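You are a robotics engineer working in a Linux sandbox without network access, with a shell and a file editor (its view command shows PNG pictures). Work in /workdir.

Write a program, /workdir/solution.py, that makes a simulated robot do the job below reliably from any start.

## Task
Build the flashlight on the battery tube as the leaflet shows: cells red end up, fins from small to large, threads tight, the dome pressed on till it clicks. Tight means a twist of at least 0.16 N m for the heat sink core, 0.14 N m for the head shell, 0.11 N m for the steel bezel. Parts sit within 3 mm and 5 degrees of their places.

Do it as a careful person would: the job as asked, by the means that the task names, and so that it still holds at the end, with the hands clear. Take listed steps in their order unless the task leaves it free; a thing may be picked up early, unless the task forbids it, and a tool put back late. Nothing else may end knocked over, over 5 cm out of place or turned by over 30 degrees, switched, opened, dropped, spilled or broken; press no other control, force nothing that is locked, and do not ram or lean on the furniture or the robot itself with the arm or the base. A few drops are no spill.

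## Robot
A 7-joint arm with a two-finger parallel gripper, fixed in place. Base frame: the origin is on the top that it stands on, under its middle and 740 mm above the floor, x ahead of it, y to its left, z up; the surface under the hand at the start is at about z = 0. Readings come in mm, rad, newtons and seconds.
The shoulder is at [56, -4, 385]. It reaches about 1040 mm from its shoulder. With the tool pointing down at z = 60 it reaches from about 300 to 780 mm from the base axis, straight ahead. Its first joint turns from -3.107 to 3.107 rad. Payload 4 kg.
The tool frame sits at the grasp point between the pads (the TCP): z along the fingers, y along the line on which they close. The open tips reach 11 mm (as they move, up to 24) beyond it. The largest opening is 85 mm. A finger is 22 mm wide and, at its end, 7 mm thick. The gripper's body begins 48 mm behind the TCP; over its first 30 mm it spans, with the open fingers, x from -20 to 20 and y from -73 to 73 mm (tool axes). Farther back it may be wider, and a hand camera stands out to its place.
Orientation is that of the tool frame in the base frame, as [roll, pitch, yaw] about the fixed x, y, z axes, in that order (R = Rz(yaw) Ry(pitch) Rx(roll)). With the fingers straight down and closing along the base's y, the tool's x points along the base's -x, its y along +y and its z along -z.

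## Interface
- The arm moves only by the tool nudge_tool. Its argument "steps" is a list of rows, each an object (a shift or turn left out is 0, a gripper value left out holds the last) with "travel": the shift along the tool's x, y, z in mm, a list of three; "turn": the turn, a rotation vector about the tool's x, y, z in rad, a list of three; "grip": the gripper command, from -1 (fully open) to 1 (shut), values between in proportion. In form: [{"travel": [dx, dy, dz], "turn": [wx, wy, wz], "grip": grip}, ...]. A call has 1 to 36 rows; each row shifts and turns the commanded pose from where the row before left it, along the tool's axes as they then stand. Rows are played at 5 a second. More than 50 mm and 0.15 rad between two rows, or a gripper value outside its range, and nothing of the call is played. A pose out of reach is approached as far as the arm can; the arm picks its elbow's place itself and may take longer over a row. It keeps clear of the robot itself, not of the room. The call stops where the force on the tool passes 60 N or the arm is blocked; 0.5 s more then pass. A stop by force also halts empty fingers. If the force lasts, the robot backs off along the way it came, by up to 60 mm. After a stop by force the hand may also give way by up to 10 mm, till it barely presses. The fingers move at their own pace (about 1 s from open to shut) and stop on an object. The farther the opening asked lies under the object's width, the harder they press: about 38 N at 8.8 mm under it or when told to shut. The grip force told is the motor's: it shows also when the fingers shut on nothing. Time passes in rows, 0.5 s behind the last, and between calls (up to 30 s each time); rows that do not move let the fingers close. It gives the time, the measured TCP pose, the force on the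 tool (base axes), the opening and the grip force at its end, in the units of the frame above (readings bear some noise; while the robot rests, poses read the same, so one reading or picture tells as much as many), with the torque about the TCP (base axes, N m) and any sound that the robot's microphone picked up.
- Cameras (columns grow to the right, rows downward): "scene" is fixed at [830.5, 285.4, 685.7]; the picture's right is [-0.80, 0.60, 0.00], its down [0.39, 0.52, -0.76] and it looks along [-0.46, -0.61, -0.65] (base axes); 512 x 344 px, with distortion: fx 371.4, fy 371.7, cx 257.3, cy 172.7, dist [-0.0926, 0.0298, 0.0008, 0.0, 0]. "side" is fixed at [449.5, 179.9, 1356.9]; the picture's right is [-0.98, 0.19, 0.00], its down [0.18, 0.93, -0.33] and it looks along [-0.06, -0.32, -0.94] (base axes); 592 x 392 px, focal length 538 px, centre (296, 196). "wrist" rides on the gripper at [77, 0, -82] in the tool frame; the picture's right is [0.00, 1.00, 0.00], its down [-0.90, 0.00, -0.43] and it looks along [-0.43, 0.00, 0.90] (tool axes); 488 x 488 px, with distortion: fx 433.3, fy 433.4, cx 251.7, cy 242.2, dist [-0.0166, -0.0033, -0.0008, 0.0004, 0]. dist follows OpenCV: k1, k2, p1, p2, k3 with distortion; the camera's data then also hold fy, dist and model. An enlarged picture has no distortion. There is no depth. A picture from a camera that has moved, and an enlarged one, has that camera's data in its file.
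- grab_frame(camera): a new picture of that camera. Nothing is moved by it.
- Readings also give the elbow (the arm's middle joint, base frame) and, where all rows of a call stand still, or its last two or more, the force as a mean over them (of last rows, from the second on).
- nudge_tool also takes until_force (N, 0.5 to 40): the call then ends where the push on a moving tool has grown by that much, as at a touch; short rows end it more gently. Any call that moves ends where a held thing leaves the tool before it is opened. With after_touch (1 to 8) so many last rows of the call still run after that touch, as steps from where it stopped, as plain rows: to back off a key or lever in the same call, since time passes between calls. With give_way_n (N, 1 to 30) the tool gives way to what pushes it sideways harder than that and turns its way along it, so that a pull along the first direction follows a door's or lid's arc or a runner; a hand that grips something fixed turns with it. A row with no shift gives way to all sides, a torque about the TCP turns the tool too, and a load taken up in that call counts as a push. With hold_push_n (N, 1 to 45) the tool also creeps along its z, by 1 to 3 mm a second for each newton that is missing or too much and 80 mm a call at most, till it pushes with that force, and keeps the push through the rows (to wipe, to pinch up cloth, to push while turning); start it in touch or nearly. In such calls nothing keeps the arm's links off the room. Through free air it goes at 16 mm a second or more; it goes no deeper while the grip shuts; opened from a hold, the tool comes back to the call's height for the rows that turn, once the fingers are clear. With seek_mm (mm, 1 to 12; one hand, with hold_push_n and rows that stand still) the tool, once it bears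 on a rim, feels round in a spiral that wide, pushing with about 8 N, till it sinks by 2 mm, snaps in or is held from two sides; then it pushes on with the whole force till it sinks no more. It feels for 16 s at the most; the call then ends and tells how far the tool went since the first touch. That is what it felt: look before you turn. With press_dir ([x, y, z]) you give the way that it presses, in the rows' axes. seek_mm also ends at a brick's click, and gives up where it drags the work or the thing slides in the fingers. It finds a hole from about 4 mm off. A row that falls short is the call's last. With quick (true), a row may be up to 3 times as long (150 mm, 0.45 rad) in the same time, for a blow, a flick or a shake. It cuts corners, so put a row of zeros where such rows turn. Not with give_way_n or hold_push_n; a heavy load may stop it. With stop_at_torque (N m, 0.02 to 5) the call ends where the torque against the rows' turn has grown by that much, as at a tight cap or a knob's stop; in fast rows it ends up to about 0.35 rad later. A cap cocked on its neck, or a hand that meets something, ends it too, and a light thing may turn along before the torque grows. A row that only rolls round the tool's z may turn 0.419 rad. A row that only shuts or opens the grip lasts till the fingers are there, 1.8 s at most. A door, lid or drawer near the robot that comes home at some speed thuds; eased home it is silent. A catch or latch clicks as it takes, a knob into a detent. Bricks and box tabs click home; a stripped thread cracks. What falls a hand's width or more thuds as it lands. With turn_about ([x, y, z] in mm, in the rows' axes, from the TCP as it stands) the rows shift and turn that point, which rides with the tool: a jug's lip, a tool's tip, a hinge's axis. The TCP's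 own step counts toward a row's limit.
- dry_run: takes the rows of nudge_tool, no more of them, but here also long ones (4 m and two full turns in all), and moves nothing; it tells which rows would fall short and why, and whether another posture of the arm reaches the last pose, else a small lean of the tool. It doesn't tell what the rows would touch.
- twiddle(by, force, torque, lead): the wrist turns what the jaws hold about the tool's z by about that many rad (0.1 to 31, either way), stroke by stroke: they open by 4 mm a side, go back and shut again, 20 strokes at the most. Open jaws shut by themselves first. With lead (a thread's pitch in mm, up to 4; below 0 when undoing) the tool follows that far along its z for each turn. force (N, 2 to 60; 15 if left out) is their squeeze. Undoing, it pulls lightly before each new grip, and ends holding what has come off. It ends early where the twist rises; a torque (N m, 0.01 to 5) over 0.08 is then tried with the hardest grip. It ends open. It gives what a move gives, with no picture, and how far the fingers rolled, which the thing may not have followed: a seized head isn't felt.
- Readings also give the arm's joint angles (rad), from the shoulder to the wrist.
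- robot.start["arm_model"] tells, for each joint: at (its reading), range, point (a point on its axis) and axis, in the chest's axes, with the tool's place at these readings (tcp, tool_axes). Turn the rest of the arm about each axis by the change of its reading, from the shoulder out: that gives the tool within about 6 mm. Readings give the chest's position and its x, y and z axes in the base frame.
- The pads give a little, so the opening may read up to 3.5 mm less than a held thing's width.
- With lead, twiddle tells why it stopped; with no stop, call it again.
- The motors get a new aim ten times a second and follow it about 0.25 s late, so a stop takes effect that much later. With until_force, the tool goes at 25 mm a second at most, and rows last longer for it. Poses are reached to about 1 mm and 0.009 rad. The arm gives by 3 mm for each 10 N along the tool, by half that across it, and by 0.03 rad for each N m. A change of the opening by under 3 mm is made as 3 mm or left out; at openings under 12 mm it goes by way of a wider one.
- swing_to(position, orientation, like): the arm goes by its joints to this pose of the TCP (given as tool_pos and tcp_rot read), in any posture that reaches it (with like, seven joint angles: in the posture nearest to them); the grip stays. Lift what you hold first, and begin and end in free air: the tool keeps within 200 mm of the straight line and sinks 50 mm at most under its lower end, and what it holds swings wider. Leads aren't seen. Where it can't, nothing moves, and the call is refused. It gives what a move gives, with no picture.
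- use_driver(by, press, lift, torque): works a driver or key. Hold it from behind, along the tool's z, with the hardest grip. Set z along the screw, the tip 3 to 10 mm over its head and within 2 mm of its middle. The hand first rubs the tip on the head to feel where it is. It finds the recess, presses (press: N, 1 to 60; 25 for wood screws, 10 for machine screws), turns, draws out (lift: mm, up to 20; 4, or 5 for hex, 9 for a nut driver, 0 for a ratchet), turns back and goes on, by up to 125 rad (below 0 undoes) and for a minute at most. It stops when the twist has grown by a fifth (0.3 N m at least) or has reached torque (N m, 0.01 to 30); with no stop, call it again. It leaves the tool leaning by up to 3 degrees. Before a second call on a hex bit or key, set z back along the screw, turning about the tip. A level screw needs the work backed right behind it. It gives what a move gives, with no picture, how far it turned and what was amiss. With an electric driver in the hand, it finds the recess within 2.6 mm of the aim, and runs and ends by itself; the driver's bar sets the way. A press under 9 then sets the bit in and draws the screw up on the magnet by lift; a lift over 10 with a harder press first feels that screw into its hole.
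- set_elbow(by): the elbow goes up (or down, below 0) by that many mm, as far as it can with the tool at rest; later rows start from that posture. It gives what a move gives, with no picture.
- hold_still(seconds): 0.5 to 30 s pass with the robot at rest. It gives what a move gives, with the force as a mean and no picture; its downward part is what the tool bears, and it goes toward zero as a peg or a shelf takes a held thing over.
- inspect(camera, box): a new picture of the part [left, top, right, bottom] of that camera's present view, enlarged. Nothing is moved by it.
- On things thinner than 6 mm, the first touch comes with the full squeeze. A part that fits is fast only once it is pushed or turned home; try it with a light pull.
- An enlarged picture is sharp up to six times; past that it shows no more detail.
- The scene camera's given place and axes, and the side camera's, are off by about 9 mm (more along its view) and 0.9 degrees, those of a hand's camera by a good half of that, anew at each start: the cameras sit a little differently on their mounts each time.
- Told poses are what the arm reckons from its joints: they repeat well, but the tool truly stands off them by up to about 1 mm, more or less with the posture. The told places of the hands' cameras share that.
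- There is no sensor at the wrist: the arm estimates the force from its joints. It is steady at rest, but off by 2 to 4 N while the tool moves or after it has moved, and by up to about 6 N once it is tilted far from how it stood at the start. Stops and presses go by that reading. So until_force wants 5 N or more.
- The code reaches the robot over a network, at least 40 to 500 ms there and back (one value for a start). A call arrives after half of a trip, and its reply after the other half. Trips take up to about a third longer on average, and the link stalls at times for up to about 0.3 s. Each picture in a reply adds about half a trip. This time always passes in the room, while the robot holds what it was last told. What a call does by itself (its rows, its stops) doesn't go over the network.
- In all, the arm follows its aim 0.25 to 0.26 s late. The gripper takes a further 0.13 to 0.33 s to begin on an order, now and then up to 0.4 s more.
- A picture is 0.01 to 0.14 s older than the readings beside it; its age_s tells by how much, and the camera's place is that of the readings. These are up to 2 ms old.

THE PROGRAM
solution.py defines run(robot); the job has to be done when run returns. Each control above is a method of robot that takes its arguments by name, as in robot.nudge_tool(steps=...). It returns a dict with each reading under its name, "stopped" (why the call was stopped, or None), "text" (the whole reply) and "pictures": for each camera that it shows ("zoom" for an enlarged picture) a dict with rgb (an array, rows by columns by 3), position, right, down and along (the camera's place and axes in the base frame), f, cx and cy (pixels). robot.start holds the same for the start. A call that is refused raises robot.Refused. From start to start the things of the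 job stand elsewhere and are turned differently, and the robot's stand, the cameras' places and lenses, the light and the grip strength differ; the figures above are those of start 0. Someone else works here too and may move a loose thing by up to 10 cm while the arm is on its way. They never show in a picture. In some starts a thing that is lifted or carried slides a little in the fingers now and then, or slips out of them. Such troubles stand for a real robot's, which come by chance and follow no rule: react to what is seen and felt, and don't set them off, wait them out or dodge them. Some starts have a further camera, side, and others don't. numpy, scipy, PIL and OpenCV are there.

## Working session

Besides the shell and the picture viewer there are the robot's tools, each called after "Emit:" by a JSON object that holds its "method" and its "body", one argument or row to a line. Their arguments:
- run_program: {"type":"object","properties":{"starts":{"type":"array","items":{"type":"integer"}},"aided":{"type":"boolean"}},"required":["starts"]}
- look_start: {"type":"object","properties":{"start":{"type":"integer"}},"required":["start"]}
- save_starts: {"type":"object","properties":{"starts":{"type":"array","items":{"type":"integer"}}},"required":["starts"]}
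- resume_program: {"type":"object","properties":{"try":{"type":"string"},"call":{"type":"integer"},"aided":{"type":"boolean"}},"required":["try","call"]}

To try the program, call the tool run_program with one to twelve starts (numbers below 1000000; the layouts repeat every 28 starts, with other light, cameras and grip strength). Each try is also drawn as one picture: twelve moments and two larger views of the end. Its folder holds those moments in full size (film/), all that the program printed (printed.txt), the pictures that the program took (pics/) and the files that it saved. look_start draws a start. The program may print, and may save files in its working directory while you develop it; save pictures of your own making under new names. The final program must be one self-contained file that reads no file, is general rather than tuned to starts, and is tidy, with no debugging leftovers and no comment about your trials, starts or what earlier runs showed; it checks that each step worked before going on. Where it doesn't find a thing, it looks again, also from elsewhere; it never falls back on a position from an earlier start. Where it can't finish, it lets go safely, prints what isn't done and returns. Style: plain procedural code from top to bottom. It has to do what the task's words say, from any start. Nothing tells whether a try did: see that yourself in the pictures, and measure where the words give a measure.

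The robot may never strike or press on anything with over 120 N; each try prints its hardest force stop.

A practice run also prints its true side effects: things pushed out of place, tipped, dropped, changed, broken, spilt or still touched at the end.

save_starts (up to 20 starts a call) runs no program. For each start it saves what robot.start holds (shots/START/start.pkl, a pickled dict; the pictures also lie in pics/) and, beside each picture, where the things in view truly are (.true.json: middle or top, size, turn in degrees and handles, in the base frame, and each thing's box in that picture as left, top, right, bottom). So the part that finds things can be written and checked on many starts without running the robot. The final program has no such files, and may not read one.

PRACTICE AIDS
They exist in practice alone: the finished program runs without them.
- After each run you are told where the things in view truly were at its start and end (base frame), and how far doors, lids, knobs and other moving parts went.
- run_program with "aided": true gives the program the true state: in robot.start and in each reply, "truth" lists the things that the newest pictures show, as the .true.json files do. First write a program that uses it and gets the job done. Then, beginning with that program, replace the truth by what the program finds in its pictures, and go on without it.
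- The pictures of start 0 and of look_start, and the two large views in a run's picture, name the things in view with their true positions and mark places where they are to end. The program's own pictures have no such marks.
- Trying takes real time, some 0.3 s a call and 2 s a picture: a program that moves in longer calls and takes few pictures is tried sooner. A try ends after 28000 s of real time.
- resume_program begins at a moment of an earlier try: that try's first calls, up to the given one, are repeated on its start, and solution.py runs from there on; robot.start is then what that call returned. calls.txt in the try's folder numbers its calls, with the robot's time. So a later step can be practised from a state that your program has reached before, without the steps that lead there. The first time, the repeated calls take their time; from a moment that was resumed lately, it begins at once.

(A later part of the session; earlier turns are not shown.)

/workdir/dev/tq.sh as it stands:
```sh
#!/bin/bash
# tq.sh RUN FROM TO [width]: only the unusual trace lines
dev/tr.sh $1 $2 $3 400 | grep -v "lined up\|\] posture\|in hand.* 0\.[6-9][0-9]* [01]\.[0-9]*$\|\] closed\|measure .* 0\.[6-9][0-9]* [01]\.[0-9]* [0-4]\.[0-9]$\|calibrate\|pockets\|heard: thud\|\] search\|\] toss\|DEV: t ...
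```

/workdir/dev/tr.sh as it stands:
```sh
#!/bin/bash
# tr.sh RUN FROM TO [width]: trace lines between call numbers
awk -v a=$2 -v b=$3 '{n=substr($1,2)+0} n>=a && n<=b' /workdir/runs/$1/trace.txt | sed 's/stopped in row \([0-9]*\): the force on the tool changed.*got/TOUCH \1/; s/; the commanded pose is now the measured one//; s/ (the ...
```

Emit:
{"method": "run_program", "body": {
  "starts": [28,42,46,49,50,52,53,54,55,29,32,36]
}}

```text
start 28: the program ran to its end; ended at 1256 s after 638 calls; force stops 0; side effects: none; picture: runs/044_start28/film.png
truly, at the start (base frame, mm): yellow cell middle [406.0, -415.0, 38.0], turned -177.0 degrees; yellow cell middle [358.0, -417.0, 38.0], turned -137.0 degrees; yellow cell middle [270.0, -90.0, 33.0], turned -133.0 degrees; driver board middle [635.0, -105.0, 7.0], turned 36.0 degrees; dimmer ring middle [444.0, -323.0, 9.0], turned -33.0 degrees; spacer ring middle [669.0, -257.0, 17.0], turned 179.0 degrees; small copper fin middle [584.0, -338.0, 18.0], turned 179.0 degrees; spacer ring middle [668.0, -339.0, 17.0], turned 179.0 degrees; medium copper fin middle [583.0, -420.0, 18.0], turned 179.0 degrees; spacer ring middle [667.0, -421.0, 17.0], turned 179.0 degrees; large copper fin middle [585.0, -256.0, 18.0], turned 179.0 degrees; led pill middle [367.0, -155.0, 7.0], turned 93.0 degrees; reflector middle [30.0, -422.0, 22.0], turned 156.0 degrees; glow gasket middle [135.0, -333.0, 15.0], turned 180.0 degrees; domed lens middle [135.0, -251.0, 19.0], turned 180.0 degrees; heat sink core middle [503.0, -205.0, 25.0], turned 106.0 degrees
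truly, at the end (base frame, mm): yellow cell middle [355.0, -283.0, 49.0], turned -172.0 degrees; yellow cell middle [339.0, -273.0, 49.0], turned 170.0 degrees; driver board middle [350.0, -273.0, 88.0], turned 2.0 degrees; dimmer ring middle [350.0, -274.0, 95.0], turned -48.0 degrees; spacer ring middle [350.0, -273.0, 102.0], turned 151.0 degrees; small copper fin middle [350.0, -273.0, 109.0], turned 163.0 degrees; spacer ring middle [350.0, -273.0, 115.0], turned 160.0 degrees; medium copper fin middle [350.0, -273.0, 122.0], turned -175.0 degrees; spacer ring middle [350.0, -273.0, 128.0], turned 166.0 degrees; large copper fin middle [350.0, -273.0, 135.0], turned 158.0 degrees; led pill middle [350.0, -273.0, 150.0], turned 71.0 degrees; reflector middle [350.0, -273.0, 170.0], turned -147.0 degrees; glow gasket middle [350.0, -274.0, 187.0], turned 22.0 degrees; domed lens middle [350.0, -273.0, 193.0], turned -165.0 degrees; heat sink core middle [350.0, -273.0, 112.0], turned -14.0 degrees; head shell middle [350.0, -273.0, 159.0], turned -40.0 degrees
[638 1256s] DONE

start 42: the program ran to its end; ended at 1156 s after 586 calls; force stops 0; side effects: none; picture: runs/044_start42/film.png
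truly, at the start (base frame, mm): yellow cell middle [433.0, -271.0, 33.0], turned 2.0 degrees; yellow cell middle [403.0, -330.0, 38.0], turned -143.0 degrees; yellow cell middle [348.0, -248.0, 33.0], turned 25.0 degrees; driver board middle [367.0, -89.0, 7.0], turned -137.0 degrees; dimmer ring middle [551.0, -258.0, 11.0], turned -172.0 degrees; spacer ring middle [706.0, -154.0, 17.0], turned -172.0 degrees; small copper fin middle [634.0, -246.0, 18.0], turned -172.0 degrees; spacer ring middle [717.0, -235.0, 17.0], turned -172.0 degrees; medium copper fin middle [645.0, -328.0, 18.0], turned -172.0 degrees; spacer ring middle [729.0, -316.0, 17.0], turned -172.0 degrees; large copper fin middle [622.0, -165.0, 18.0], turned -172.0 degrees; led pill middle [352.0, -11.0, 7.0], turned -2.0 degrees; centring ring middle [269.0, -233.0, 17.0], turned -180.0 degrees; reflector middle [-42.0, -231.0, 16.0], turned 125.0 degrees; glow gasket middle [185.0, -233.0, 15.0], turned -180.0 degrees; domed lens middle [185.0, -151.0, 19.0], turned -180.0 degrees
truly, at the end (base frame, mm): yellow cell middle [407.0, -183.0, 49.0], turned 4.0 degrees; yellow cell middle [406.0, -163.0, 49.0], turned 155.0 degrees; yellow cell middle [389.0, -173.0, 49.0], turned 41.0 degrees; driver board middle [400.0, -172.0, 88.0], turned -138.0 degrees; dimmer ring middle [401.0, -173.0, 95.0], turned -178.0 degrees; spacer ring middle [400.0, -173.0, 115.0], turned 167.0 degrees; small copper fin middle [400.0, -173.0, 109.0], turned 173.0 degrees; spacer ring middle [400.0, -173.0, 102.0], turned 174.0 degrees; medium copper fin middle [400.0, -173.0, 122.0], turned -146.0 degrees; spacer ring middle [400.0, -173.0, 128.0], turned -179.0 degrees; large copper fin middle [400.0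, -173.0, 135.0], turned 172.0 degrees; led pill middle [400.0, -173.0, 150.0], turned -32.0 degrees; reflector middle [400.0, -173.0, 170.0], turned -155.0 degrees; glow gasket middle [400.0, -174.0, 187.0], turned 99.0 degrees; domed lens middle [400.0, -173.0, 193.0], turned -159.0 degrees; heat sink core middle [400.0, -173.0, 112.0], turned -170.0 degrees
[586 1156s] DONE

start 46: the program ran to its end; ended at 1297 s after 616 calls; force stops 0; side effects: none; picture: runs/044_start46/film.png
truly, at the start (base frame, mm): yellow cell middle [337.0, -455.0, 38.0], turned 163.0 degrees; yellow cell middle [219.0, -234.0, 33.0], turned 8.0 degrees; yellow cell middle [224.0, -322.0, 33.0], turned -142.0 degrees; driver board middle [438.0, -301.0, 13.0], turned 38.0 degrees; dimmer ring middle [644.0, -185.0, 5.0], turned -102.0 degrees; spacer ring middle [594.0, -274.0, 17.0], turned -179.0 degrees; small copper fin middle [512.0, -358.0, 18.0], turned -179.0 degrees; spacer ring middle [596.0, -356.0, 17.0], turned -179.0 degrees; medium copper fin middle [513.0, -440.0, 18.0], turned -179.0 degrees; spacer ring middle [597.0, -438.0, 17.0], turned -179.0 degrees; large copper fin middle [510.0, -276.0, 18.0], turned -179.0 degrees; led pill middle [178.0, -245.0, 11.0], turned 65.0 degrees; centring ring middle [111.0, -312.0, 17.0], turned 167.0 degrees; reflector middle [12.0, -485.0, 16.0], turned -13.0 degrees; glow gasket middle [29.0, -293.0, 15.0], turned 167.0 degrees; domed lens middle [48.0, -213.0, 19.0], turned 167.0 degrees
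truly, at the end (base frame, mm): yellow cell middle [306.0, -263.0, 49.0], turned 166.0 degrees; yellow cell middle [289.0, -273.0, 49.0], turned 27.0 degrees; yellow cell middle [306.0, -283.0, 49.0], turned -119.0 degrees; driver board middle [300.0, -273.0, 88.0], turned 28.0 degrees; dimmer ring middle [301.0, -273.0, 95.0], turned -133.0 degrees; spacer ring middle [301.0, -273.0, 128.0], turned 158.0 degrees; small copper fin middle [300.0, -273.0, 109.0], turned 169.0 degrees; spacer ring middle [301.0, -273.0, 115.0], turned 165.0 degrees; medium copper fin middle [300.0, -273.0, 122.0], turned 174.0 degrees; spacer ring middle [301.0, -273.0, 102.0], turned 172.0 degrees; large copper fin middle [301.0, -273.0, 135.0], turned 163.0 degrees; led pill middle [300.0, -273.0, 150.0], turned 57.0 degrees; centring ring middle [299.0, -273.0, 157.0], turned -153.0 degrees; reflector middle [300.0, -273.0, 170.0], turned 28.0 degrees; glow gasket middle [300.0, -273.0, 187.0], turned 71.0 degrees; domed lens middle [300.0, -273.0, 193.0], turned 179.0 degrees
[616 1297s] DONE

start 49: the program ran to its end; ended at 1102 s after 547 calls; force stops 0; side effects: none; picture: runs/044_start49/film.png
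truly, at the start (base frame, mm): yellow cell middle [447.0, -402.0, 38.0], turned 175.0 degrees; yellow cell middle [399.0, -398.0, 38.0], turned -145.0 degrees; yellow cell middle [410.0, -457.0, 33.0], turned -77.0 degrees; driver board middle [469.0, -280.0, 11.0], turned 35.0 degrees; dimmer ring middle [824.0, -357.0, 5.0], turned 164.0 degrees; spacer ring middle [699.0, -251.0, 17.0], turned -180.0 degrees; small copper fin middle [615.0, -333.0, 18.0], turned -180.0 degrees; spacer ring middle [699.0, -333.0, 17.0], turned -180.0 degrees; medium copper fin middle [615.0, -415.0, 18.0], turned -180.0 degrees; spacer ring middle [699.0, -415.0, 17.0], turned -180.0 degrees; large copper fin middle [615.0, -251.0, 18.0], turned -180.0 degrees; led pill middle [538.0, -89.0, 7.0], turned 172.0 degrees; reflector middle [285.0, -235.0, 22.0], turned -79.0 degrees; glow gasket middle [185.0, -333.0, 15.0], turned -180.0 degrees; domed lens middle [185.0, -251.0, 19.0], turned -180.0 degrees; heat sink core middle [531.0, -415.0, 42.0], turned -180.0 degrees
truly, at the end (base frame, mm): yellow cell middle [406.0, -283.0, 49.0], turned 174.0 degrees; yellow cell middle [389.0, -273.0, 49.0], turned -64.0 degrees; driver board middle [401.0, -273.0, 88.0], turned -22.0 degrees; dimmer ring middle [401.0, -273.0, 95.0], turned 169.0 degrees; spacer ring middle [400.0, -273.0, 102.0], turned 152.0 degrees; small copper fin middle [400.0, -273.0, 109.0], turned 164.0 degrees; spacer ring middle [400.0, -273.0, 115.0], turned 160.0 degrees; medium copper fin middle [400.0, -272.0, 122.0], turned -176.0 degrees; spacer ring middle [400.0, -273.0, 128.0], turned -179.0 degrees; large copper fin middle [400.0, -273.0, 135.0], turned 172.0 degrees; led pill middle [400.0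, -273.0, 150.0], turned 136.0 degrees; reflector middle [400.0, -273.0, 170.0], turned -56.0 degrees; glow gasket middle [399.0, -273.0, 187.0], turned -97.0 degrees; domed lens middle [400.0, -273.0, 193.0], turned -162.0 degrees; heat sink core middle [400.0, -273.0, 112.0], turned -172.0 degrees; head shell middle [400.0, -273.0, 159.0], turned -154.0 degrees
[547 1102s] DONE

start 50: the program ran to its end; ended at 1332 s after 586 calls; force stops 0; side effects: none; picture: runs/044_start50/film.png
truly, at the start (base frame, mm): yellow cell middle [398.0, -348.0, 38.0], turned -180.0 degrees; yellow cell middle [308.0, -298.0, 33.0], turned 74.0 degrees; yellow cell middle [38.0, -460.0, 33.0], turned 140.0 degrees; driver board middle [419.0, -211.0, 14.0], turned -167.0 degrees; dimmer ring middle [632.0, -42.0, 5.0], turned -159.0 degrees; spacer ring middle [649.0, -201.0, 17.0], turned -180.0 degrees; small copper fin middle [565.0, -283.0, 18.0], turned -180.0 degrees; spacer ring middle [649.0, -283.0, 17.0], turned -180.0 degrees; medium copper fin middle [565.0, -365.0, 18.0], turned -180.0 degrees; spacer ring middle [649.0, -365.0, 17.0], turned -180.0 degrees; large copper fin middle [565.0, -201.0, 18.0], turned -180.0 degrees; led pill middle [313.0, -121.0, 7.0], turned 173.0 degrees; reflector middle [-78.0, -263.0, 16.0], turned -103.0 degrees; glow gasket middle [135.0, -283.0, 15.0], turned -180.0 degrees; domed lens middle [135.0, -201.0, 19.0], turned -180.0 degrees; heat sink core middle [469.0, -302.0, 29.0], turned -172.0 degrees
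truly, at the end (base frame, mm): yellow cell middle [356.0, -233.0, 49.0], turned -172.0 degrees; yellow cell middle [338.0, -223.0, 49.0], turned 97.0 degrees; yellow cell middle [355.0, -213.0, 49.0], turned -162.0 degrees; driver board middle [350.0, -223.0, 88.0], turned 178.0 degrees; dimmer ring middle [350.0, -223.0, 95.0], turned 173.0 degrees; spacer ring middle [351.0, -223.0, 102.0], turned 163.0 degrees; small copper fin middle [350.0, -223.0, 109.0], turned 175.0 degrees; spacer ring middle [350.0, -223.0, 115.0], turned 171.0 degrees; medium copper fin middle [350.0, -223.0, 122.0], turned -179.0 degrees; spacer ring middle [350.0, -223.0, 128.0], turned 177.0 degrees; large copper fin middle [350.0, -223.0, 135.0], turned 167.0 degrees; led pill middle [350.0, -223.0, 150.0], turned 87.0 degrees; reflector middle [350.0, -222.0, 170.0], turned -28.0 degrees; glow gasket middle [351.0, -223.0, 187.0], turned -102.0 degrees; domed lens middle [350.0, -222.0, 193.0], turned -148.0 degrees; heat sink core middle [350.0, -223.0, 112.0], turned 175.0 degrees
[586 1332s] DONE

start 52: the program ran to its end; ended at 857 s after 469 calls; force stops 0; side effects: th pill is still touched; picture: runs/044_start52/film.png
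truly, at the start (base frame, mm): yellow cell middle [408.0, -336.0, 33.0], turned 118.0 degrees; yellow cell middle [327.0, -346.0, 33.0], turned -129.0 degrees; yellow cell middle [284.0, -317.0, 33.0], turned -167.0 degrees; driver board middle [642.0, -154.0, 7.0], turned -173.0 degrees; dimmer ring middle [744.0, -406.0, 5.0], turned -71.0 degrees; spacer ring middle [653.0, -248.0, 17.0], turned 180.0 degrees; small copper fin middle [569.0, -329.0, 18.0], turned 180.0 degrees; spacer ring middle [653.0, -330.0, 17.0], turned 180.0 degrees; medium copper fin middle [568.0, -411.0, 18.0], turned 180.0 degrees; spacer ring middle [652.0, -412.0, 17.0], turned 180.0 degrees; large copper fin middle [569.0, -247.0, 18.0], turned 180.0 degrees; led pill middle [428.0, -166.0, 7.0], turned 29.0 degrees; centring ring middle [173.0, -260.0, 17.0], turned -162.0 degrees; reflector middle [298.0, -140.0, 16.0], turned -7.0 degrees; glow gasket middle [94.0, -287.0, 15.0], turned -162.0 degrees; domed lens middle [68.0, -209.0, 19.0], turned -162.0 degrees
truly, at the end (base frame, mm): yellow cell middle [338.0, -273.0, 49.0], turned 114.0 degrees; yellow cell middle [356.0, -282.0, 49.0], turned -121.0 degrees; yellow cell middle [356.0, -263.0, 49.0], turned -154.0 degrees; driver board middle [350.0, -272.0, 88.0], turned 155.0 degrees; dimmer ring middle [350.0, -273.0, 95.0], turned -90.0 degrees; spacer ring middle [350.0, -273.0, 115.0], turned 155.0 degrees; small copper fin middle [350.0, -273.0, 109.0], turned 164.0 degrees; spacer ring middle [350.0, -273.0, 103.0], turned 166.0 degrees; medium copper fin middle [350.0, -273.0, 122.0], turned -175.0 degrees; spacer ring middle [350.0, -273.0, 128.0], turned 178.0 degrees; large copper fin middle [351.0,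 -273.0, 135.0], turned 158.0 degrees; led pill middle [493.0, -115.0, 103.0], turned -91.0 degrees; centring ring middle [173.0, -260.0, 17.0], turned -162.0 degrees; reflector middle [298.0, -140.0, 16.0], turned -7.0 degrees; glow gasket middle [94.0, -287.0, 15.0], turned -162.0 degrees; domed lens middle [68.0, -209.0, 19.0], turned -162.0 degrees
[469 857s] FAILED RuntimeError: there is no free place for the pill

start 53: the program ran to its end; ended at 1301 s after 603 calls; force stops 0; side effects: none; picture: runs/044_start53/film.png
truly, at the start (base frame, mm): yellow cell middle [461.0, -263.0, 33.0], turned -175.0 degrees; yellow cell middle [411.0, -239.0, 33.0], turned 70.0 degrees; yellow cell middle [291.0, -33.0, 33.0], turned 122.0 degrees; driver board middle [786.0, -199.0, 7.0], turned 12.0 degrees; dimmer ring middle [531.0, -233.0, 11.0], turned -180.0 degrees; spacer ring middle [699.0, -151.0, 17.0], turned -180.0 degrees; small copper fin middle [615.0, -233.0, 18.0], turned -180.0 degrees; spacer ring middle [699.0, -233.0, 17.0], turned -180.0 degrees; medium copper fin middle [615.0, -315.0, 18.0], turned -180.0 degrees; spacer ring middle [699.0, -315.0, 17.0], turned -180.0 degrees; large copper fin middle [615.0, -151.0, 18.0], turned -180.0 degrees; led pill middle [351.0, -237.0, 7.0], turned -11.0 degrees; reflector middle [-2.0, -189.0, 16.0], turned -25.0 degrees; glow gasket middle [185.0, -233.0, 15.0], turned -180.0 degrees; domed lens middle [185.0, -151.0, 19.0], turned -180.0 degrees; heat sink core middle [674.0, 8.0, 23.0], turned 162.0 degrees
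truly, at the end (base frame, mm): yellow cell middle [389.0, -173.0, 49.0], turned -176.0 degrees; yellow cell middle [406.0, -162.0, 49.0], turned 88.0 degrees; yellow cell middle [406.0, -183.0, 49.0], turned 92.0 degrees; driver board middle [401.0, -173.0, 88.0], turned -3.0 degrees; dimmer ring middle [400.0, -173.0, 95.0], turned 173.0 degrees; spacer ring middle [400.0, -173.0, 128.0], turned 164.0 degrees; small copper fin middle [400.0, -173.0, 109.0], turned 169.0 degrees; spacer ring middle [400.0, -173.0, 102.0], turned 165.0 degrees; medium copper fin middle [400.0, -173.0, 122.0], turned -154.0 degrees; spacer ring middle [401.0, -173.0, 115.0], turned 173.0 degrees; large copper fin middle [400.0, -173.0, 135.0], turned 163.0 degrees; led pill middle [400.0, -173.0, 150.0], turned 9.0 degrees; reflector middle [400.0, -173.0, 170.0], turned 35.0 degrees; glow gasket middle [401.0, -173.0, 187.0], turned -175.0 degrees; domed lens middle [400.0, -173.0, 193.0], turned -154.0 degrees; heat sink core middle [400.0, -173.0, 112.0], turned -59.0 degrees
[603 1301s] DONE

start 54: the program ran to its end; ended at 1211 s after 599 calls; force stops 0; side effects: none; picture: runs/044_start54/film.png
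truly, at the start (base frame, mm): yellow cell middle [455.0, -404.0, 33.0], turned -100.0 degrees; yellow cell middle [372.0, -402.0, 33.0], turned 55.0 degrees; yellow cell middle [352.0, -348.0, 38.0], turned -100.0 degrees; driver board middle [704.0, -112.0, 7.0], turned 100.0 degrees; dimmer ring middle [809.0, -362.0, 5.0], turned -44.0 degrees; spacer ring middle [699.0, -201.0, 17.0], turned -180.0 degrees; small copper fin middle [615.0, -283.0, 18.0], turned -180.0 degrees; spacer ring middle [699.0, -283.0, 17.0], turned -180.0 degrees; medium copper fin middle [615.0, -365.0, 18.0], turned -180.0 degrees; spacer ring middle [699.0, -365.0, 17.0], turned -180.0 degrees; large copper fin middle [615.0, -201.0, 18.0], turned -180.0 degrees; led pill middle [-21.0, -352.0, 7.0], turned 79.0 degrees; centring ring middle [263.0, -272.0, 17.0], turned 178.0 degrees; reflector middle [49.0, -411.0, 16.0], turned -141.0 degrees; glow gasket middle [179.0, -270.0, 15.0], turned 178.0 degrees; domed lens middle [182.0, -188.0, 19.0], turned 178.0 degrees
truly, at the end (base frame, mm): yellow cell middle [388.0, -223.0, 49.0], turned -86.0 degrees; yellow cell middle [406.0, -212.0, 49.0], turned 70.0 degrees; yellow cell middle [406.0, -233.0, 49.0], turned -79.0 degrees; driver board middle [400.0, -223.0, 88.0], turned 78.0 degrees; dimmer ring middle [400.0, -223.0, 95.0], turned -46.0 degrees; spacer ring middle [400.0, -223.0, 115.0], turned 163.0 degrees; small copper fin middle [400.0, -222.0, 109.0], turned 167.0 degrees; spacer ring middle [400.0, -223.0, 128.0], turned 169.0 degrees; medium copper fin middle [400.0, -223.0, 122.0], turned 178.0 degrees; spacer ring middle [400.0, -223.0, 102.0], turned 175.0 degrees; large copper fin middle [400.0, -223.0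, 135.0], turned 166.0 degrees; led pill middle [400.0, -223.0, 150.0], turned 156.0 degrees; reflector middle [400.0, -223.0, 170.0], turned -75.0 degrees; glow gasket middle [400.0, -223.0, 187.0], turned 86.0 degrees; domed lens middle [399.0, -222.0, 193.0], turned -166.0 degrees; heat sink core middle [400.0, -223.0, 112.0], turned -101.0 degrees
[599 1211s] DONE

start 55: the program ran to its end; ended at 1333 s after 629 calls; force stops 0; side effects: none; picture: runs/044_start55/film.png
truly, at the start (base frame, mm): yellow cell middle [447.0, -451.0, 38.0], turned 175.0 degrees; yellow cell middle [399.0, -447.0, 38.0], turned -145.0 degrees; yellow cell middle [351.0, -443.0, 38.0], turned -105.0 degrees; driver board middle [816.0, -293.0, 7.0], turned -21.0 degrees; dimmer ring middle [687.0, -84.0, 5.0], turned -9.0 degrees; spacer ring middle [699.0, -251.0, 17.0], turned -180.0 degrees; small copper fin middle [615.0, -333.0, 18.0], turned -180.0 degrees; spacer ring middle [699.0, -333.0, 17.0], turned -180.0 degrees; medium copper fin middle [615.0, -415.0, 18.0], turned -180.0 degrees; spacer ring middle [699.0, -415.0, 17.0], turned -180.0 degrees; large copper fin middle [615.0, -251.0, 18.0], turned -180.0 degrees; led pill middle [423.0, -133.0, 7.0], turned -155.0 degrees; reflector middle [93.0, -492.0, 16.0], turned -65.0 degrees; glow gasket middle [185.0, -333.0, 15.0], turned -180.0 degrees; domed lens middle [185.0, -251.0, 19.0], turned -180.0 degrees; heat sink core middle [721.0, -528.0, 23.0], turned -127.0 degrees
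truly, at the end (base frame, mm): yellow cell middle [406.0, -263.0, 49.0], turned 166.0 degrees; yellow cell middle [406.0, -282.0, 49.0], turned -134.0 degrees; yellow cell middle [389.0, -273.0, 49.0], turned -92.0 degrees; driver board middle [400.0, -273.0, 88.0], turned -52.0 degrees; dimmer ring middle [400.0, -273.0, 95.0], turned -47.0 degrees; spacer ring middle [401.0, -273.0, 115.0], turned 154.0 degrees; small copper fin middle [400.0, -273.0, 109.0], turned 177.0 degrees; spacer ring middle [401.0, -273.0, 102.0], turned 176.0 degrees; medium copper fin middle [401.0, -273.0, 122.0], turned -176.0 degrees; spacer ring middle [401.0, -273.0, 128.0], turned -179.0 degrees; large copper fin middle [400.0, -273.0, 135.0], turned 158.0 degrees; led pill middle [401.0, -273.0, 150.0], turned 176.0 degrees; reflector middle [401.0, -273.0, 170.0], turned -15.0 degrees; glow gasket middle [400.0, -273.0, 187.0], turned 141.0 degrees; domed lens middle [401.0, -273.0, 193.0], turned -156.0 degrees; heat sink core middle [400.0, -273.0, 112.0], turned 11.0 degrees
[629 1333s] DONE

start 29: the program ran to its end; ended at 1283 s after 607 calls; force stops 0; side effects: none; picture: runs/044_start29/film.png
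truly, at the start (base frame, mm): yellow cell middle [455.0, -366.0, 33.0], turned -74.0 degrees; yellow cell middle [364.0, -356.0, 33.0], turned 27.0 degrees; yellow cell middle [149.0, -395.0, 33.0], turned -124.0 degrees; driver board middle [207.0, -57.0, 7.0], turned 68.0 degrees; dimmer ring middle [518.0, -337.0, 11.0], turned -79.0 degrees; spacer ring middle [699.0, -151.0, 17.0], turned -180.0 degrees; small copper fin middle [615.0, -233.0, 18.0], turned -180.0 degrees; spacer ring middle [699.0, -233.0, 17.0], turned -180.0 degrees; medium copper fin middle [615.0, -315.0, 18.0], turned -180.0 degrees; spacer ring middle [699.0, -315.0, 17.0], turned -180.0 degrees; large copper fin middle [615.0, -151.0, 18.0], turned -180.0 degrees; led pill middle [520.0, -10.0, 7.0], turned -42.0 degrees; centring ring middle [269.0, -233.0, 17.0], turned -180.0 degrees; reflector middle [358.0, -35.0, 16.0], turned 38.0 degrees; glow gasket middle [185.0, -233.0, 15.0], turned -180.0 degrees; domed lens middle [185.0, -151.0, 19.0], turned -180.0 degrees
truly, at the end (base frame, mm): yellow cell middle [406.0, -183.0, 49.0], turned -64.0 degrees; yellow cell middle [389.0, -173.0, 49.0], turned 44.0 degrees; yellow cell middle [406.0, -163.0, 49.0], turned -56.0 degrees; driver board middle [401.0, -173.0, 88.0], turned 45.0 degrees; dimmer ring middle [400.0, -173.0, 95.0], turned -77.0 degrees; spacer ring middle [400.0, -173.0, 115.0], turned 163.0 degrees; small copper fin middle [400.0, -173.0, 109.0], turned 168.0 degrees; spacer ring middle [400.0, -173.0, 102.0], turned 168.0 degrees; medium copper fin middle [400.0, -173.0, 122.0], turned 175.0 degrees; spacer ring middle [400.0, -173.0, 128.0], turned 172.0 degrees; large copper fin middle [400.0, -173.0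, 135.0], turned 163.0 degrees; led pill middle [400.0, -173.0, 150.0], turned -67.0 degrees; reflector middle [400.0, -173.0, 170.0], turned 13.0 degrees; glow gasket middle [400.0, -173.0, 187.0], turned -67.0 degrees; domed lens middle [401.0, -173.0, 193.0], turned -153.0 degrees; heat sink core middle [400.0, -173.0, 112.0], turned -58.0 degrees
[607 1283s] DONE

start 32: the program ran to its end; ended at 1745 s after 782 calls; force stops 1, the hardest at 60 N; side effects: none; picture: runs/044_start32/film.png
truly, at the start (base frame, mm): yellow cell middle [448.0, -347.0, 38.0], turned 179.0 degrees; yellow cell middle [364.0, -401.0, 19.0], turned -153.0 degrees; yellow cell middle [147.0, -466.0, 33.0], turned 124.0 degrees; driver board middle [527.0, -183.0, 13.0], turned -76.0 degrees; dimmer ring middle [589.0, -103.0, 5.0], turned -85.0 degrees; spacer ring middle [699.0, -201.0, 17.0], turned -180.0 degrees; small copper fin middle [615.0, -283.0, 18.0], turned -180.0 degrees; spacer ring middle [699.0, -283.0, 17.0], turned -180.0 degrees; medium copper fin middle [615.0, -365.0, 18.0], turned -180.0 degrees; spacer ring middle [699.0, -365.0, 17.0], turned -180.0 degrees; large copper fin middle [615.0, -201.0, 18.0], turned -180.0 degrees; led pill middle [127.0, -342.0, 13.0], turned -159.0 degrees; centring ring middle [269.0, -283.0, 17.0], turned -180.0 degrees; reflector middle [289.0, -203.0, 22.0], turned 169.0 degrees; glow gasket middle [185.0, -283.0, 15.0], turned -180.0 degrees; domed lens middle [185.0, -201.0, 19.0], turned -180.0 degrees
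truly, at the end (base frame, mm): yellow cell middle [406.0, -234.0, 49.0], turned 138.0 degrees; yellow cell middle [388.0, -223.0, 49.0], turned 51.0 degrees; yellow cell middle [406.0, -213.0, 49.0], turned -179.0 degrees; driver board middle [401.0, -223.0, 88.0], turned -132.0 degrees; dimmer ring middle [400.0, -223.0, 95.0], turned -106.0 degrees; spacer ring middle [400.0, -223.0, 128.0], turned 168.0 degrees; small copper fin middle [400.0, -222.0, 109.0], turned 174.0 degrees; spacer ring middle [400.0, -223.0, 115.0], turned 170.0 degrees; medium copper fin middle [401.0, -223.0, 122.0], turned -165.0 degrees; spacer ring middle [401.0, -223.0, 102.0], turned 167.0 degrees; large copper fin middle [401.0, -223.0, 135.0], turned 163.0 degrees; led pill middle [401.0, -223.0, 150.0], turned -106.0 degrees; centring ring middle [400.0, -223.0, 157.0], turned 174.0 degrees; reflector middle [400.0, -223.0, 170.0], turned -156.0 degrees; glow gasket middle [400.0, -223.0, 187.0], turned -98.0 degrees; domed lens middle [400.0, -223.0, 193.0], turned -151.0 degrees
[782 1744s] DONE

start 36: the program ran to its end; ended at 1471 s after 650 calls; force stops 0; side effects: none; picture: runs/044_start36/film.png
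truly, at the start (base frame, mm): yellow cell middle [460.0, -253.0, 33.0], turned -79.0 degrees; yellow cell middle [384.0, -244.0, 14.0], turned 49.0 degrees; yellow cell middle [415.0, -346.0, 33.0], turned 164.0 degrees; driver board middle [668.0, 43.0, 7.0], turned 169.0 degrees; dimmer ring middle [490.0, -199.0, 11.0], turned 83.0 degrees; spacer ring middle [699.0, -151.0, 17.0], turned -180.0 degrees; small copper fin middle [615.0, -233.0, 18.0], turned -180.0 degrees; spacer ring middle [699.0, -233.0, 17.0], turned -180.0 degrees; medium copper fin middle [615.0, -315.0, 18.0], turned -180.0 degrees; spacer ring middle [699.0, -315.0, 17.0], turned -180.0 degrees; large copper fin middle [615.0, -151.0, 18.0], turned -180.0 degrees; led pill middle [101.0, -450.0, 7.0], turned -146.0 degrees; centring ring middle [269.0, -233.0, 17.0], turned -180.0 degrees; reflector middle [282.0, -334.0, 22.0], turned -144.0 degrees; glow gasket middle [185.0, -233.0, 15.0], turned -180.0 degrees; domed lens middle [185.0, -151.0, 19.0], turned -180.0 degrees
truly, at the end (base frame, mm): yellow cell middle [406.0, -162.0, 49.0], turned -78.0 degrees; yellow cell middle [389.0, -173.0, 49.0], turned 5.0 degrees; yellow cell middle [406.0, -184.0, 49.0], turned 175.0 degrees; driver board middle [400.0, -173.0, 88.0], turned 136.0 degrees; dimmer ring middle [401.0, -173.0, 95.0], turned 61.0 degrees; spacer ring middle [400.0, -173.0, 128.0], turned 164.0 degrees; small copper fin middle [401.0, -173.0, 109.0], turned 171.0 degrees; spacer ring middle [401.0, -173.0, 102.0], turned 167.0 degrees; medium copper fin middle [400.0, -173.0, 122.0], turned -166.0 degrees; spacer ring middle [401.0, -173.0, 115.0], turned 174.0 degrees; large copper fin middle [400.0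, -173.0, 135.0], turned 165.0 degrees; led pill middle [401.0, -173.0, 150.0], turned -83.0 degrees; centring ring middle [401.0, -173.0, 157.0], turned -174.0 degrees; reflector middle [401.0, -173.0, 170.0], turned -124.0 degrees; glow gasket middle [400.0, -173.0, 187.0], turned -38.0 degrees; domed lens middle [400.0, -172.0, 193.0], turned -151.0 degrees
[650 1471s] DONE
```

```bash
cd /workdir; dev/tr.sh 044_start52 380 470 220 | tail -22; tail -32 runs/044_start52/log.txt | cut -c1-200
```

```text
[404 763s] measure pill 0.32 0.12 13.1
[404 763s] measure pill 0.37 0.12 12.3
[404 763s] search pill [ 489.02 -128.34 7.25]
[416 779s] examine pill 0.3 [ 474. -121. 7.] -> [ 471. -120. 13.] [-0.95 0.31 -0.01] 0.72 0.73
[422 793s] measure pill 0.85 0.48 0.5
[422 793s] grasp pill ([ 477.4 , -122.55, 13.29], [-0.95, 0.31, -0.01]) [ 9.82 3.4 1.19 44. ] (0.4, np.float64(6.1206725275750316))
[426 799s] closed 26.0 26 [-0.43 -0.02 -0.01]
[428 804s] posture True [ 0.33 0.03 0.44 0.01 -3.25 -0.46 -3.06] 86
[433 811s] posture True [ 0.18 0.01 0.24 0.01 -3.23 -1.01 -3.08] 126
[438 818s] posture True [ 0.54 0.17 0.83 0.02 -4.15 -1.11 -2.32] 250
[443 824s] fell short 51 [ 517.2 -221.3 137.8] [ 511.23 -242.45 122.34] [ 0.58 1.11 0.9 1.91 -3.04 -0.33 -3.08] [ 0.02 1.05 0. 1.73 1.23 1.04 -1.84]
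[443 824s] posture False [ 0.57 0.21 0.9 0.02 -4.36 -1.18 -2.14] 274
[448 832s] fell short 35 [ 518.8 -223.1 138.6] [ 528.42 -311.69 127.56] [ 0.57 1.12 0.91 1.89 -3.06 -0.34 -3.06] [-0.11 1.1 0. 1.54 1.19 1.11 -1.74]
[448 832s] posture False [ 0.57 0.21 0.91 0.02 -4.36 -1.19 -2.14] 274
[453 839s] fell short 30 [ 496.2 -178.2 113. ] [494.45 110.19 91.1 ] [ 0.52 1.02 0.76 1.94 -3.08 -0.36 -3.04] [ 0.25 0.75 0. 2.18 0.01 -0.11 -0.44]
[454 841s] posture False [ 0.53 0.14 0.82 0.02 -4.04 -1.26 -2.34] 180
[459 847s] fell short 28 [ 488.8 -112.8 126.8] [556.71 95.4 63.37] [ 0.43 0.82 0.58 1.95 -3.08 -0.45 -3.04] [ 0.2 0.87 0. 2.07 -0.08 -0.2 -0.36]
[459 847s] posture False [ 0.39 0.07 0.58 0.01 -3.9 -1.06 -2.45] 176
[464 852s] fell short 46 [ 488.8 -112.7 127.1] [ 450.71 -117.16 85.5 ] [ 0.42 0.82 0.56 1.95 -3.04 -0.45 -3.07] [ 0.16 1.02 0. 1.73 0.76 0.99 -1.78]
[464 852s] posture False [ 0.38 0.06 0.56 0.01 -3.87 -1.07 -2.48] 173
[469 857s] fell short 30 [ 490.4 -105.2 122.9] [643.6 83.74 70.47] [ 0.39 0.81 0.52 1.95 -3.05 -0.44 -3.06] [ 0.18 0.94 0. 1.93 -0.25 -0.29 -0.19]
[469 857s] FAILED RuntimeError: there is no free place for the pill
431 set_elbow {'by': 300} | time=807.0 tool_pos=[465.0, -113.3, 259.3] force=[0.2, 1.1, 2.1] ft_torque=[-0.18, 0.09, -0.07] gripper_width=26.0 stopped=None
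432 nudge_tool {'steps': 2} | time=808.6 tool_pos=[464.9, -113.1, 172.0] force=[0.3, 0.9, 2.5] ft_torque=[0.04, 0.24, 0.1] gripper_width=26.0 stopped=None
433 nudge_tool {'steps': 9} | time=811.1 tool_pos=[502.2, -170.6, 156.9] force=[0.7, 0.3, 3.1] ft_torque=[0.06, 0.27, 0.0] gripper_width=26.0 stopped=None
434 nudge_tool {'steps': 3} | time=812.6 tool_pos=[502.2, -170.3, 283.7] force=[0.5, 1.0, 1.3] ft_torque=[-0.05, 0.13, -0.03] gripper_width=26.0 stopped=None
436 set_elbow {'by': 300} | time=813.8 tool_pos=[502.5, -170.2, 283.3] force=[0.6, 1.0, 1.3] ft_torque=[-0.06, 0.14, -0.04] gripper_width=26.0 stopped=None
437 nudge_tool {'steps': 3} | time=815.2 tool_pos=[502.1, -170.8, 157.0] force=[0.8, 0.7, 2.6] ft_torque=[0.07, 0.18, 0.03] gripper_width=26.0 stopped=None
438 nudge_tool {'steps': 9} | time=817.8 tool_pos=[517.7, -214.3, 140.3] force=[0.8, 1.1, 1.4] ft_torque=[0.1, 0.21, 0.01] gripper_width=26.0 stopped=None
439 nudge_tool {'steps': 6} | time=819.7 tool_pos=[516.6, -214.8, 390.4] force=[1.9, 1.8, 1.3] ft_torque=[-0.12, 0.28, -0.19] gripper_width=26.0 stopped=None
441 set_elbow {'by': 300} | time=821.4 tool_pos=[516.8, -214.8, 390.6] force=[1.6, 1.3, 1.6] ft_torque=[-0.06, 0.21, -0.07] gripper_width=26.0 stopped=None
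442 nudge_tool {'steps': 6} | time=823.2 tool_pos=[517.3, -214.7, 139.7] force=[1.2, 0.6, 2.8] ft_torque=[0.12, 0.15, 0.1] gripper_width=26.0 stopped=None
443 nudge_tool {'steps': 9} | time=824.3 tool_pos=[517.2, -221.3, 137.8] force=[2.4, 1.6, 1.2] ft_torque=[-0.05, 0.45, -0.22] gripper_width=26.0 stopped=None
444 nudge_tool {'steps': 7} | time=826.8 tool_pos=[516.7, -221.3, 412.8] force=[1.5, 1.2, 2.2] ft_torque=[0.15, 0.15, -0.1] gripper_width=26.0 stopped=None
446 set_elbow {'by': 300} | time=828.6 tool_pos=[517.1, -221.4, 412.5] force=[0.3, 1.0, 1.8] ft_torque=[0.1, 0.08, 0.08] gripper_width=26.0 stopped=None
447 nudge_tool {'steps': 7} | time=830.6 tool_pos=[517.7, -221.6, 137.3] force=[1.3, 0.7, 1.6] ft_torque=[0.02, 0.16, -0.08] gripper_width=26.0 stopped=None
448 nudge_tool {'steps': 9} | time=831.5 tool_pos=[518.8, -223.1, 138.6] force=[1.6, 1.4, 1.4] ft_torque=[-0.09, 0.26, -0.11] gripper_width=26.0 stopped=None
449 nudge_tool {'steps': 7} | time=834.2 tool_pos=[516.5, -223.4, 413.2] force=[1.1, 1.6, 1.1] ft_torque=[-0.09, 0.25, -0.06] gripper_width=26.0 stopped=None
451 set_elbow {'by': 300} | time=836.0 tool_pos=[516.6, -223.6, 413.0] force=[0.9, 0.8, 2.5] ft_torque=[0.18, 0.24, 0.0] gripper_width=26.0 stopped=None
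452 nudge_tool {'steps': 7} | time=838.1 tool_pos=[517.9, -223.3, 138.5] force=[1.2, 0.8, 1.4] ft_torque=[-0.06, 0.18, 0.0] gripper_width=26.0 stopped=None
453 nudge_tool {'steps': 10} | time=839.2 tool_pos=[496.2, -178.2, 113.0] force=[0.3, 0.8, 1.8] ft_torque=[0.01, 0.07, -0.01] gripper_width=26.0 stopped=None
454 nudge_tool {'steps': 2} | time=840.6 tool_pos=[495.8, -178.7, 173.4] force=[0.9, 1.6, 0.4] ft_torque=[-0.02, 0.09, -0.16] gripper_width=26.0 stopped=None
455 nudge_tool {'steps': 4} | time=842.2 tool_pos=[495.9, -178.6, 353.4] force=[0.3, 1.5, 1.1] ft_torque=[-0.02, 0.23, -0.07] gripper_width=26.0 stopped=None
457 set_elbow {'by': 300} | time=843.8 tool_pos=[496.0, -178.6, 353.3] force=[0.6, 1.3, 0.8] ft_torque=[-0.13, 0.23, -0.03] gripper_width=26.0 stopped=None
458 nudge_tool {'steps': 4} | time=845.5 tool_pos=[495.6, -179.7, 172.8] force=[0.8, 1.2, 2.3] ft_torque=[0.14, 0.16, -0.02] gripper_width=26.0 stopped=None
459 nudge_tool {'steps': 9} | time=846.7 tool_pos=[488.8, -112.8, 126.8] force=[1.8, -0.1, 2.7] ft_torque=[0.17, 0.2, 0.02] gripper_width=26.0 stopped=None
460 nudge_tool {'steps': 4} | time=848.3 tool_pos=[487.9, -112.3, 303.0] force=[0.5, 1.1, 1.6] ft_torque=[-0.01, -0.01, -0.03] gripper_width=26.0 stopped=None
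462 set_elbow {'by': 300} | time=849.5 tool_pos=[488.3, -112.3, 302.6] force=[0.5, 1.2, 1.8] ft_torque=[-0.02, -0.01, -0.02] gripper_width=26.0 stopped=None
463 nudge_tool {'steps': 4} | time=851.0 tool_pos=[488.4, -112.6, 127.0] force=[0.2, 1.6, 1.6] ft_torque=[-0.19, -0.01, 0.08] gripper_width=26.0 stopped=None
464 nudge_tool {'steps': 10} | time=851.8 tool_pos=[488.8, -112.7, 127.1] force=[0.5, 1.2, 0.7] ft_torque=[-0.2, 0.02, 0.1] gripper_width=26.0 stopped=None
465 nudge_tool {'steps': 4} | time=853.5 tool_pos=[488.7, -113.6, 300.9] force=[-0.7, 0.7, 1.7] ft_torque=[0.01, -0.02, 0.06] gripper_width=25.7 stopped=None
467 set_elbow {'by': 300} | time=854.7 tool_pos=[488.7, -113.7, 300.5] force=[-0.9, 0.7, 1.7] ft_torque=[0.0, -0.02, 0.06] gripper_width=25.7 stopped=None
468 nudge_tool {'steps': 4} | time=856.2 tool_pos=[488.5, -114.1, 126.6] force=[-0.2, 1.3, 2.1] ft_torque=[-0.14, -0.08, 0.14] gripper_width=25.7 stopped=None
469 nudge_tool {'steps': 8} | time=857.0 tool_pos=[490.4, -105.2, 122.9] force=[0.7, 1.4, 1.9] ft_torque=[-0.08, -0.04, 0.02] gripper_width=25.7 stopped=None
```

```bash
cd /workdir; for s in 28 42 46 49 50 53 54 55 29 32 36; do echo "== $s"; dev/tq.sh 044_start$s 0 2000 150 | grep -v "checkpoint\| grasp \| seat .* 0\.[6-9][0-9]* [01]\.[0-9]*$\|whisked\|DONE\|! nudge_tool None \[\]"; done | cut -c1-150 | head -150
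```

```text
== 28
80 stock [] 20
182 stood core ([458.64, -122, 0.17], [-0., 0., 1]) [458.24 -121.91 0 ]
406 stood shell ([458.23, -121.7, 0.05], [0., -0., 1]) [458.24 -121.91 0 ]
473 ! nudge_tool stopped in row 5: the held thing left the tool [] [0.9, 1.7, -0.5]
486 examine gasket 0.4 [136 -332 15] -> [136 -332 15] [0 -0.04 1 ] 0.86 1.0
499 ! nudge_tool stopped in row 3: the held thing left the tool [] [0.2, 0.5, 0.4]
510 missed None [-1.23 -1.39 4.21]
575 stood bezel ([457.85, -121.71, 0.48], [-0., 0., 1]) [458.24 -121.91 0 ]
== 42
75 stock [('shell', 0.24)] 20
350 in hand shell [-0.09 -0.04 0.21] [-0.37 0 -0.93] 0.55 0.52
352 stood shell ([479.35, 8.39, 0.14], [0., -0., 1]) [479.56 7.88 0 ]
425 ! nudge_tool stopped in row 4: the held thing left the tool [] [0.3, -0.9, -1.4]
438 examine gasket 0.49 [199 -228 14] -> [199 -228 16] [0.22 0.08 0.97] 0.78 0.93
453 ! nudge_tool stopped in row 4: the held thing left the tool [] [0.5, 0.9, -0.7]
467 examine gasket 0.48 [201 -233 15] -> [200 -233 16] [0.24 -0.01 0.97] 0.86 0.99
504 stood lens ([479.71, -21.75, 3.95], [0., 0., 1]) [479.44 -22.12 0 ]
== 46
80 stock [] 20
179 stood core ([448.04, -136.04, 13.39], [-0.25, -0.44, 0.86]) [438.66 -152 0 ]
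461 ! nudge_tool stopped in row 3: the held thing left the tool [] [-0.3, 0.3, -2.2]
474 examine gasket 0.46 [24 -298 16] -> [24 -298 16] [-0.18 -0.11 0.98] 0.84 0.93
511 stood lens ([469.03, -91.78, 4 ], [0., 0., 1]) [468.75 -92.05 0 ]
554 stood bezel ([469.31, -91.44, 0.52], [0., -0., 1]) [468.75 -92.05 0 ]
604 sought [1.43 0.12 1.25] -0.04736612611210944
== 49
83 stock [('cell', 0.24), ('cell', 0.21)] 20
89 measure cell 0.81 0.61 5.1
211 stood dimmer ([478.4, -91.73, 0.18], [-0., 0., 1]) [477.8 -91.77 0 ]
378 in hand centring ring [-0.17 0.34 -0.2 ] [0.01 -0 -1 ] 0.57 0.17
401 in hand shell [-0.25 0.19 0.24] [0 0 -1] 0.53 0.81
401 in hand shell [-0.27 0.16 0.26] [0 0.01 -1 ] 0.53 0.81
401 in hand shell [-0.29 0.17 0.28] [0 0.01 -1 ] 0.53 0.81
443 ! nudge_tool stopped in row 3: the held thing left the tool [] [2.7, 1.0, 0.2]
== 50
83 stock [] 20
184 stood core ([514.89, -73.52, 2.36], [0.1, 0.03, 0.99]) [518.99 -72.12 0 ]
459 ! nudge_tool stopped in row 5: the held thing left the tool [] [0.9, -2.3, -1.2]
471 examine gasket 0.44 [130 -290 14] -> [130 -289 15] [-0.14 -0.14 0.98] 0.86 0.99
507 stood lens ([458.92, -72.31, 3.36], [0., 0., 1]) [458.99 -72.09 0 ]
== 53
87 stock [('medium fin', 0.12), ('shell', 0.24)] 20
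190 stood core ([507.9, 8.41, 1.08], [-0., -0., 1]) [508.05 8.41 0 ]
464 ! nudge_tool stopped in row 3: the held thing left the tool [] [-2.2, -0.7, -0.7]
502 stood lens ([478.64, -22.1, 4.3 ], [-0., 0., 1]) [478.24 -21.78 0 ]
520 sought [-1.36 0.14 1.86] -0.24356642302112164
544 stood bezel ([478.71, 7.97, 0.32], [-0., -0., 1]) [478.05 8.22 0 ]
== 54
82 stock [('cell', 0.19)] 20
183 stood core ([477.44, -41.42, -0.25], [-0., 0., 1]) [477.39 -41.69 0 ]
228 stood dimmer ([476.93, -41.77, 0.07], [0., -0., 1]) [477.39 -41.69 0 ]
462 ! nudge_tool stopped in row 3: the held thing left the tool [] [-0.1, -0.3, 0.6]
504 stood lens ([476.83, -41.25, 3.36], [-0., 0., 1]) [477.39 -41.69 0 ]
543 stood bezel ([477.99, -71.85, 0.38], [0., -0., 1]) [477.54 -71.69 0 ]
== 55
81 stock [('cell', 0.21)] 20
127 seat cell [-1.14 -1 -0.04] [0.02 0.02 1 ] 0.54 0.28
163 stood board ([508.59, -92.16, 0.14], [-0., -0., 1]) [508.28 -91.73 0 ]
209 stood core ([508.54, -92.37, 0.13], [-0., 0., 1]) [508.28 -91.73 0 ]
424 in hand shell [-0.07 -0.12 -0.01] [0.01 0 -1 ] 0.58 0.81
471 ! nudge_tool stopped in row 3: the held thing left the tool [] [-0.7, -1.0, -0.8]
477 measure gasket 0.87 0.99 16.2
477 measure gasket 0.87 1.0 16.3
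487 examine gasket 0.44 [180 -334 15] -> [181 -333 16] [-0.18 0 0.98] 0.85 1.0
500 ! nudge_tool stopped in row 4: the held thing left the tool [] [-0.6, -0.2, -1.0]
513 examine gasket 0.46 [192 -340 18] -> [191 -339 16] [0.16 -0.14 0.98] 0.86 0.99
571 stood bezel ([478.37, -91.74, 0.71], [0., 0., 1]) [478.28 -91.72 0 ]
== 29
82 stock [] 20
124 seat cell [0.13 -1.3 -0.75] [-0 0.03 1 ] 0.59 0.3
155 stood board ([478.55, -52.95, -0.47], [0., 0., 1]) [478.35 -52.75 0 ]
195 stood core ([477.88, -52.33, 0.12], [0., -0., 1]) [478.35 -52.75 0 ]
300 in hand spacer [-0.31 0.25 -0.77] [0.01 -0 -1 ] 0.35 0.5
421 in hand shell [-0.04 0.19 -0.13] [0 -0 -1] 0.57 0.82
508 stood lens ([479.34, -23, 3.36], [-0., 0., 1]) [478.42 -22.75 0 ]
546 stood bezel ([478.95, -22.4, 0.12], [-0., -0., 1]) [478.42 -22.75 0 ]
== 32
81 stock [('shell', 0.24), ('cell', 0.2)] 20
168 stood cell ([446.11, -33.86, 8.27], [0.97, -0.25, 0.04]) [477.77 -42.1 0 ]
188 stood cell ([478.39, -42.88, 0.07], [-0., 0., 1]) [477.77 -42.1 0 ]
256 stood core ([501.46, -38.39, 5.24], [0.17, -0.1, 0.98]) [507.77 -42.09 0 ]
264 tight way -19 [0.24 0.19 -0.33]
265 measure core 0.8 0.35 5.6
320 in hand spacer [-1.32 0.04 0.06] [-0.07 0 -1 ] 0.56 0.55
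328 in hand spacer [-0.08 0.03 -0.17] [-0.05 0 -1 ] 0.53 0.54
339 in hand spacer [-0.22 0.02 -0.28] [0 -0 -1] 0.55 0.56
351 in hand spacer [-1.72 -0.42 -1.53] [0.02 0.01 -1 ] 0.44 0.39
353 stood spacer ([478.09, -42.06, 9.95], [0., 0., 1]) [477.77 -42.1 0 ]
459 ! nudge_tool stopped in row 7: the held thing left the tool [] [-0.1, 0.9, -1.0]
499 examine large fin 0.53 [617 -203 19] -> [617 -202 18] [0.03 -0.02 1 ] 0.83 0.34
572 in hand shell [-0.05 -0.08 0.22] [0.01 0 -1 ] 0.58 0.8
597 missed None [0.55 0.65 0.26]
604 measure reflector 0.04 0.04 4.4
604 measure reflector 0.06 0.06 6.1
615 examine reflector 0.52 [242 -285 22] -> [242 -283 22] [-0 0 1] 0.79 0.79
648 ! nudge_tool stopped in row 3: the held thing left the tool [] [1.9, 0.0, -1.0]
666 in hand gasket [-2.25 0.36 -0.52] [0.17 -0.01 -0.99] 0.52 0.77
671 stood gasket ([478.49, -42.18, -1.5 ], [-0., 0., 1]) [477.77 -42.1 0 ]
681 ! nudge_tool stopped in row 1: the force on the tool passed its limit at 60 N [] [-0.4, -0.3, 1.4]
725 stood bezel ([477.43, -41.96, 0.18], [-0., 0., 1]) [477.77 -42.1 0 ]
739 in hand bezel [-0.96 -0.28 -0.18] [0.01 0.01 -1 ] 0.14 0.3
767 in hand dome [0.11 0.13 1.44] [-0.18 -0 -0.98] 0.41 0.41
== 36
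87 stock [('cell', 0.25), ('shell', 0.24)] 20
150 stood cell ([537.87, 8.77, 0.35], [-0.01, -0.01, 1 ]) [537.14 8.47 0 ]
210 in hand core [2.56 0.2 -1.8 ] [-0.87 0 0.5 ] 0.49 0.6
212 stood core ([499.18, 0.3, 24.15], [-0.62, -0.62, 0.49]) [477.21 -21.68 0 ]
221 measure core 0.19 0.41 10.2
221 measure core 0.2 0.55 12.5
232 examine core 0.32 [508 -6 22] -> [508 -6 24] [-0.35 -0.92 -0.17] 0.64 0.48
254 stood core ([505.79, -20.95, 1.69], [0.04, -0.02, 1 ]) [507.21 -21.61 0 ]
573 stood lens ([477.3, -22.36, 3.87], [-0., -0., 1]) [477.21 -21.68 0 ]
613 sought [0.01 -0.55 4.91] -0.18674132366371055
```

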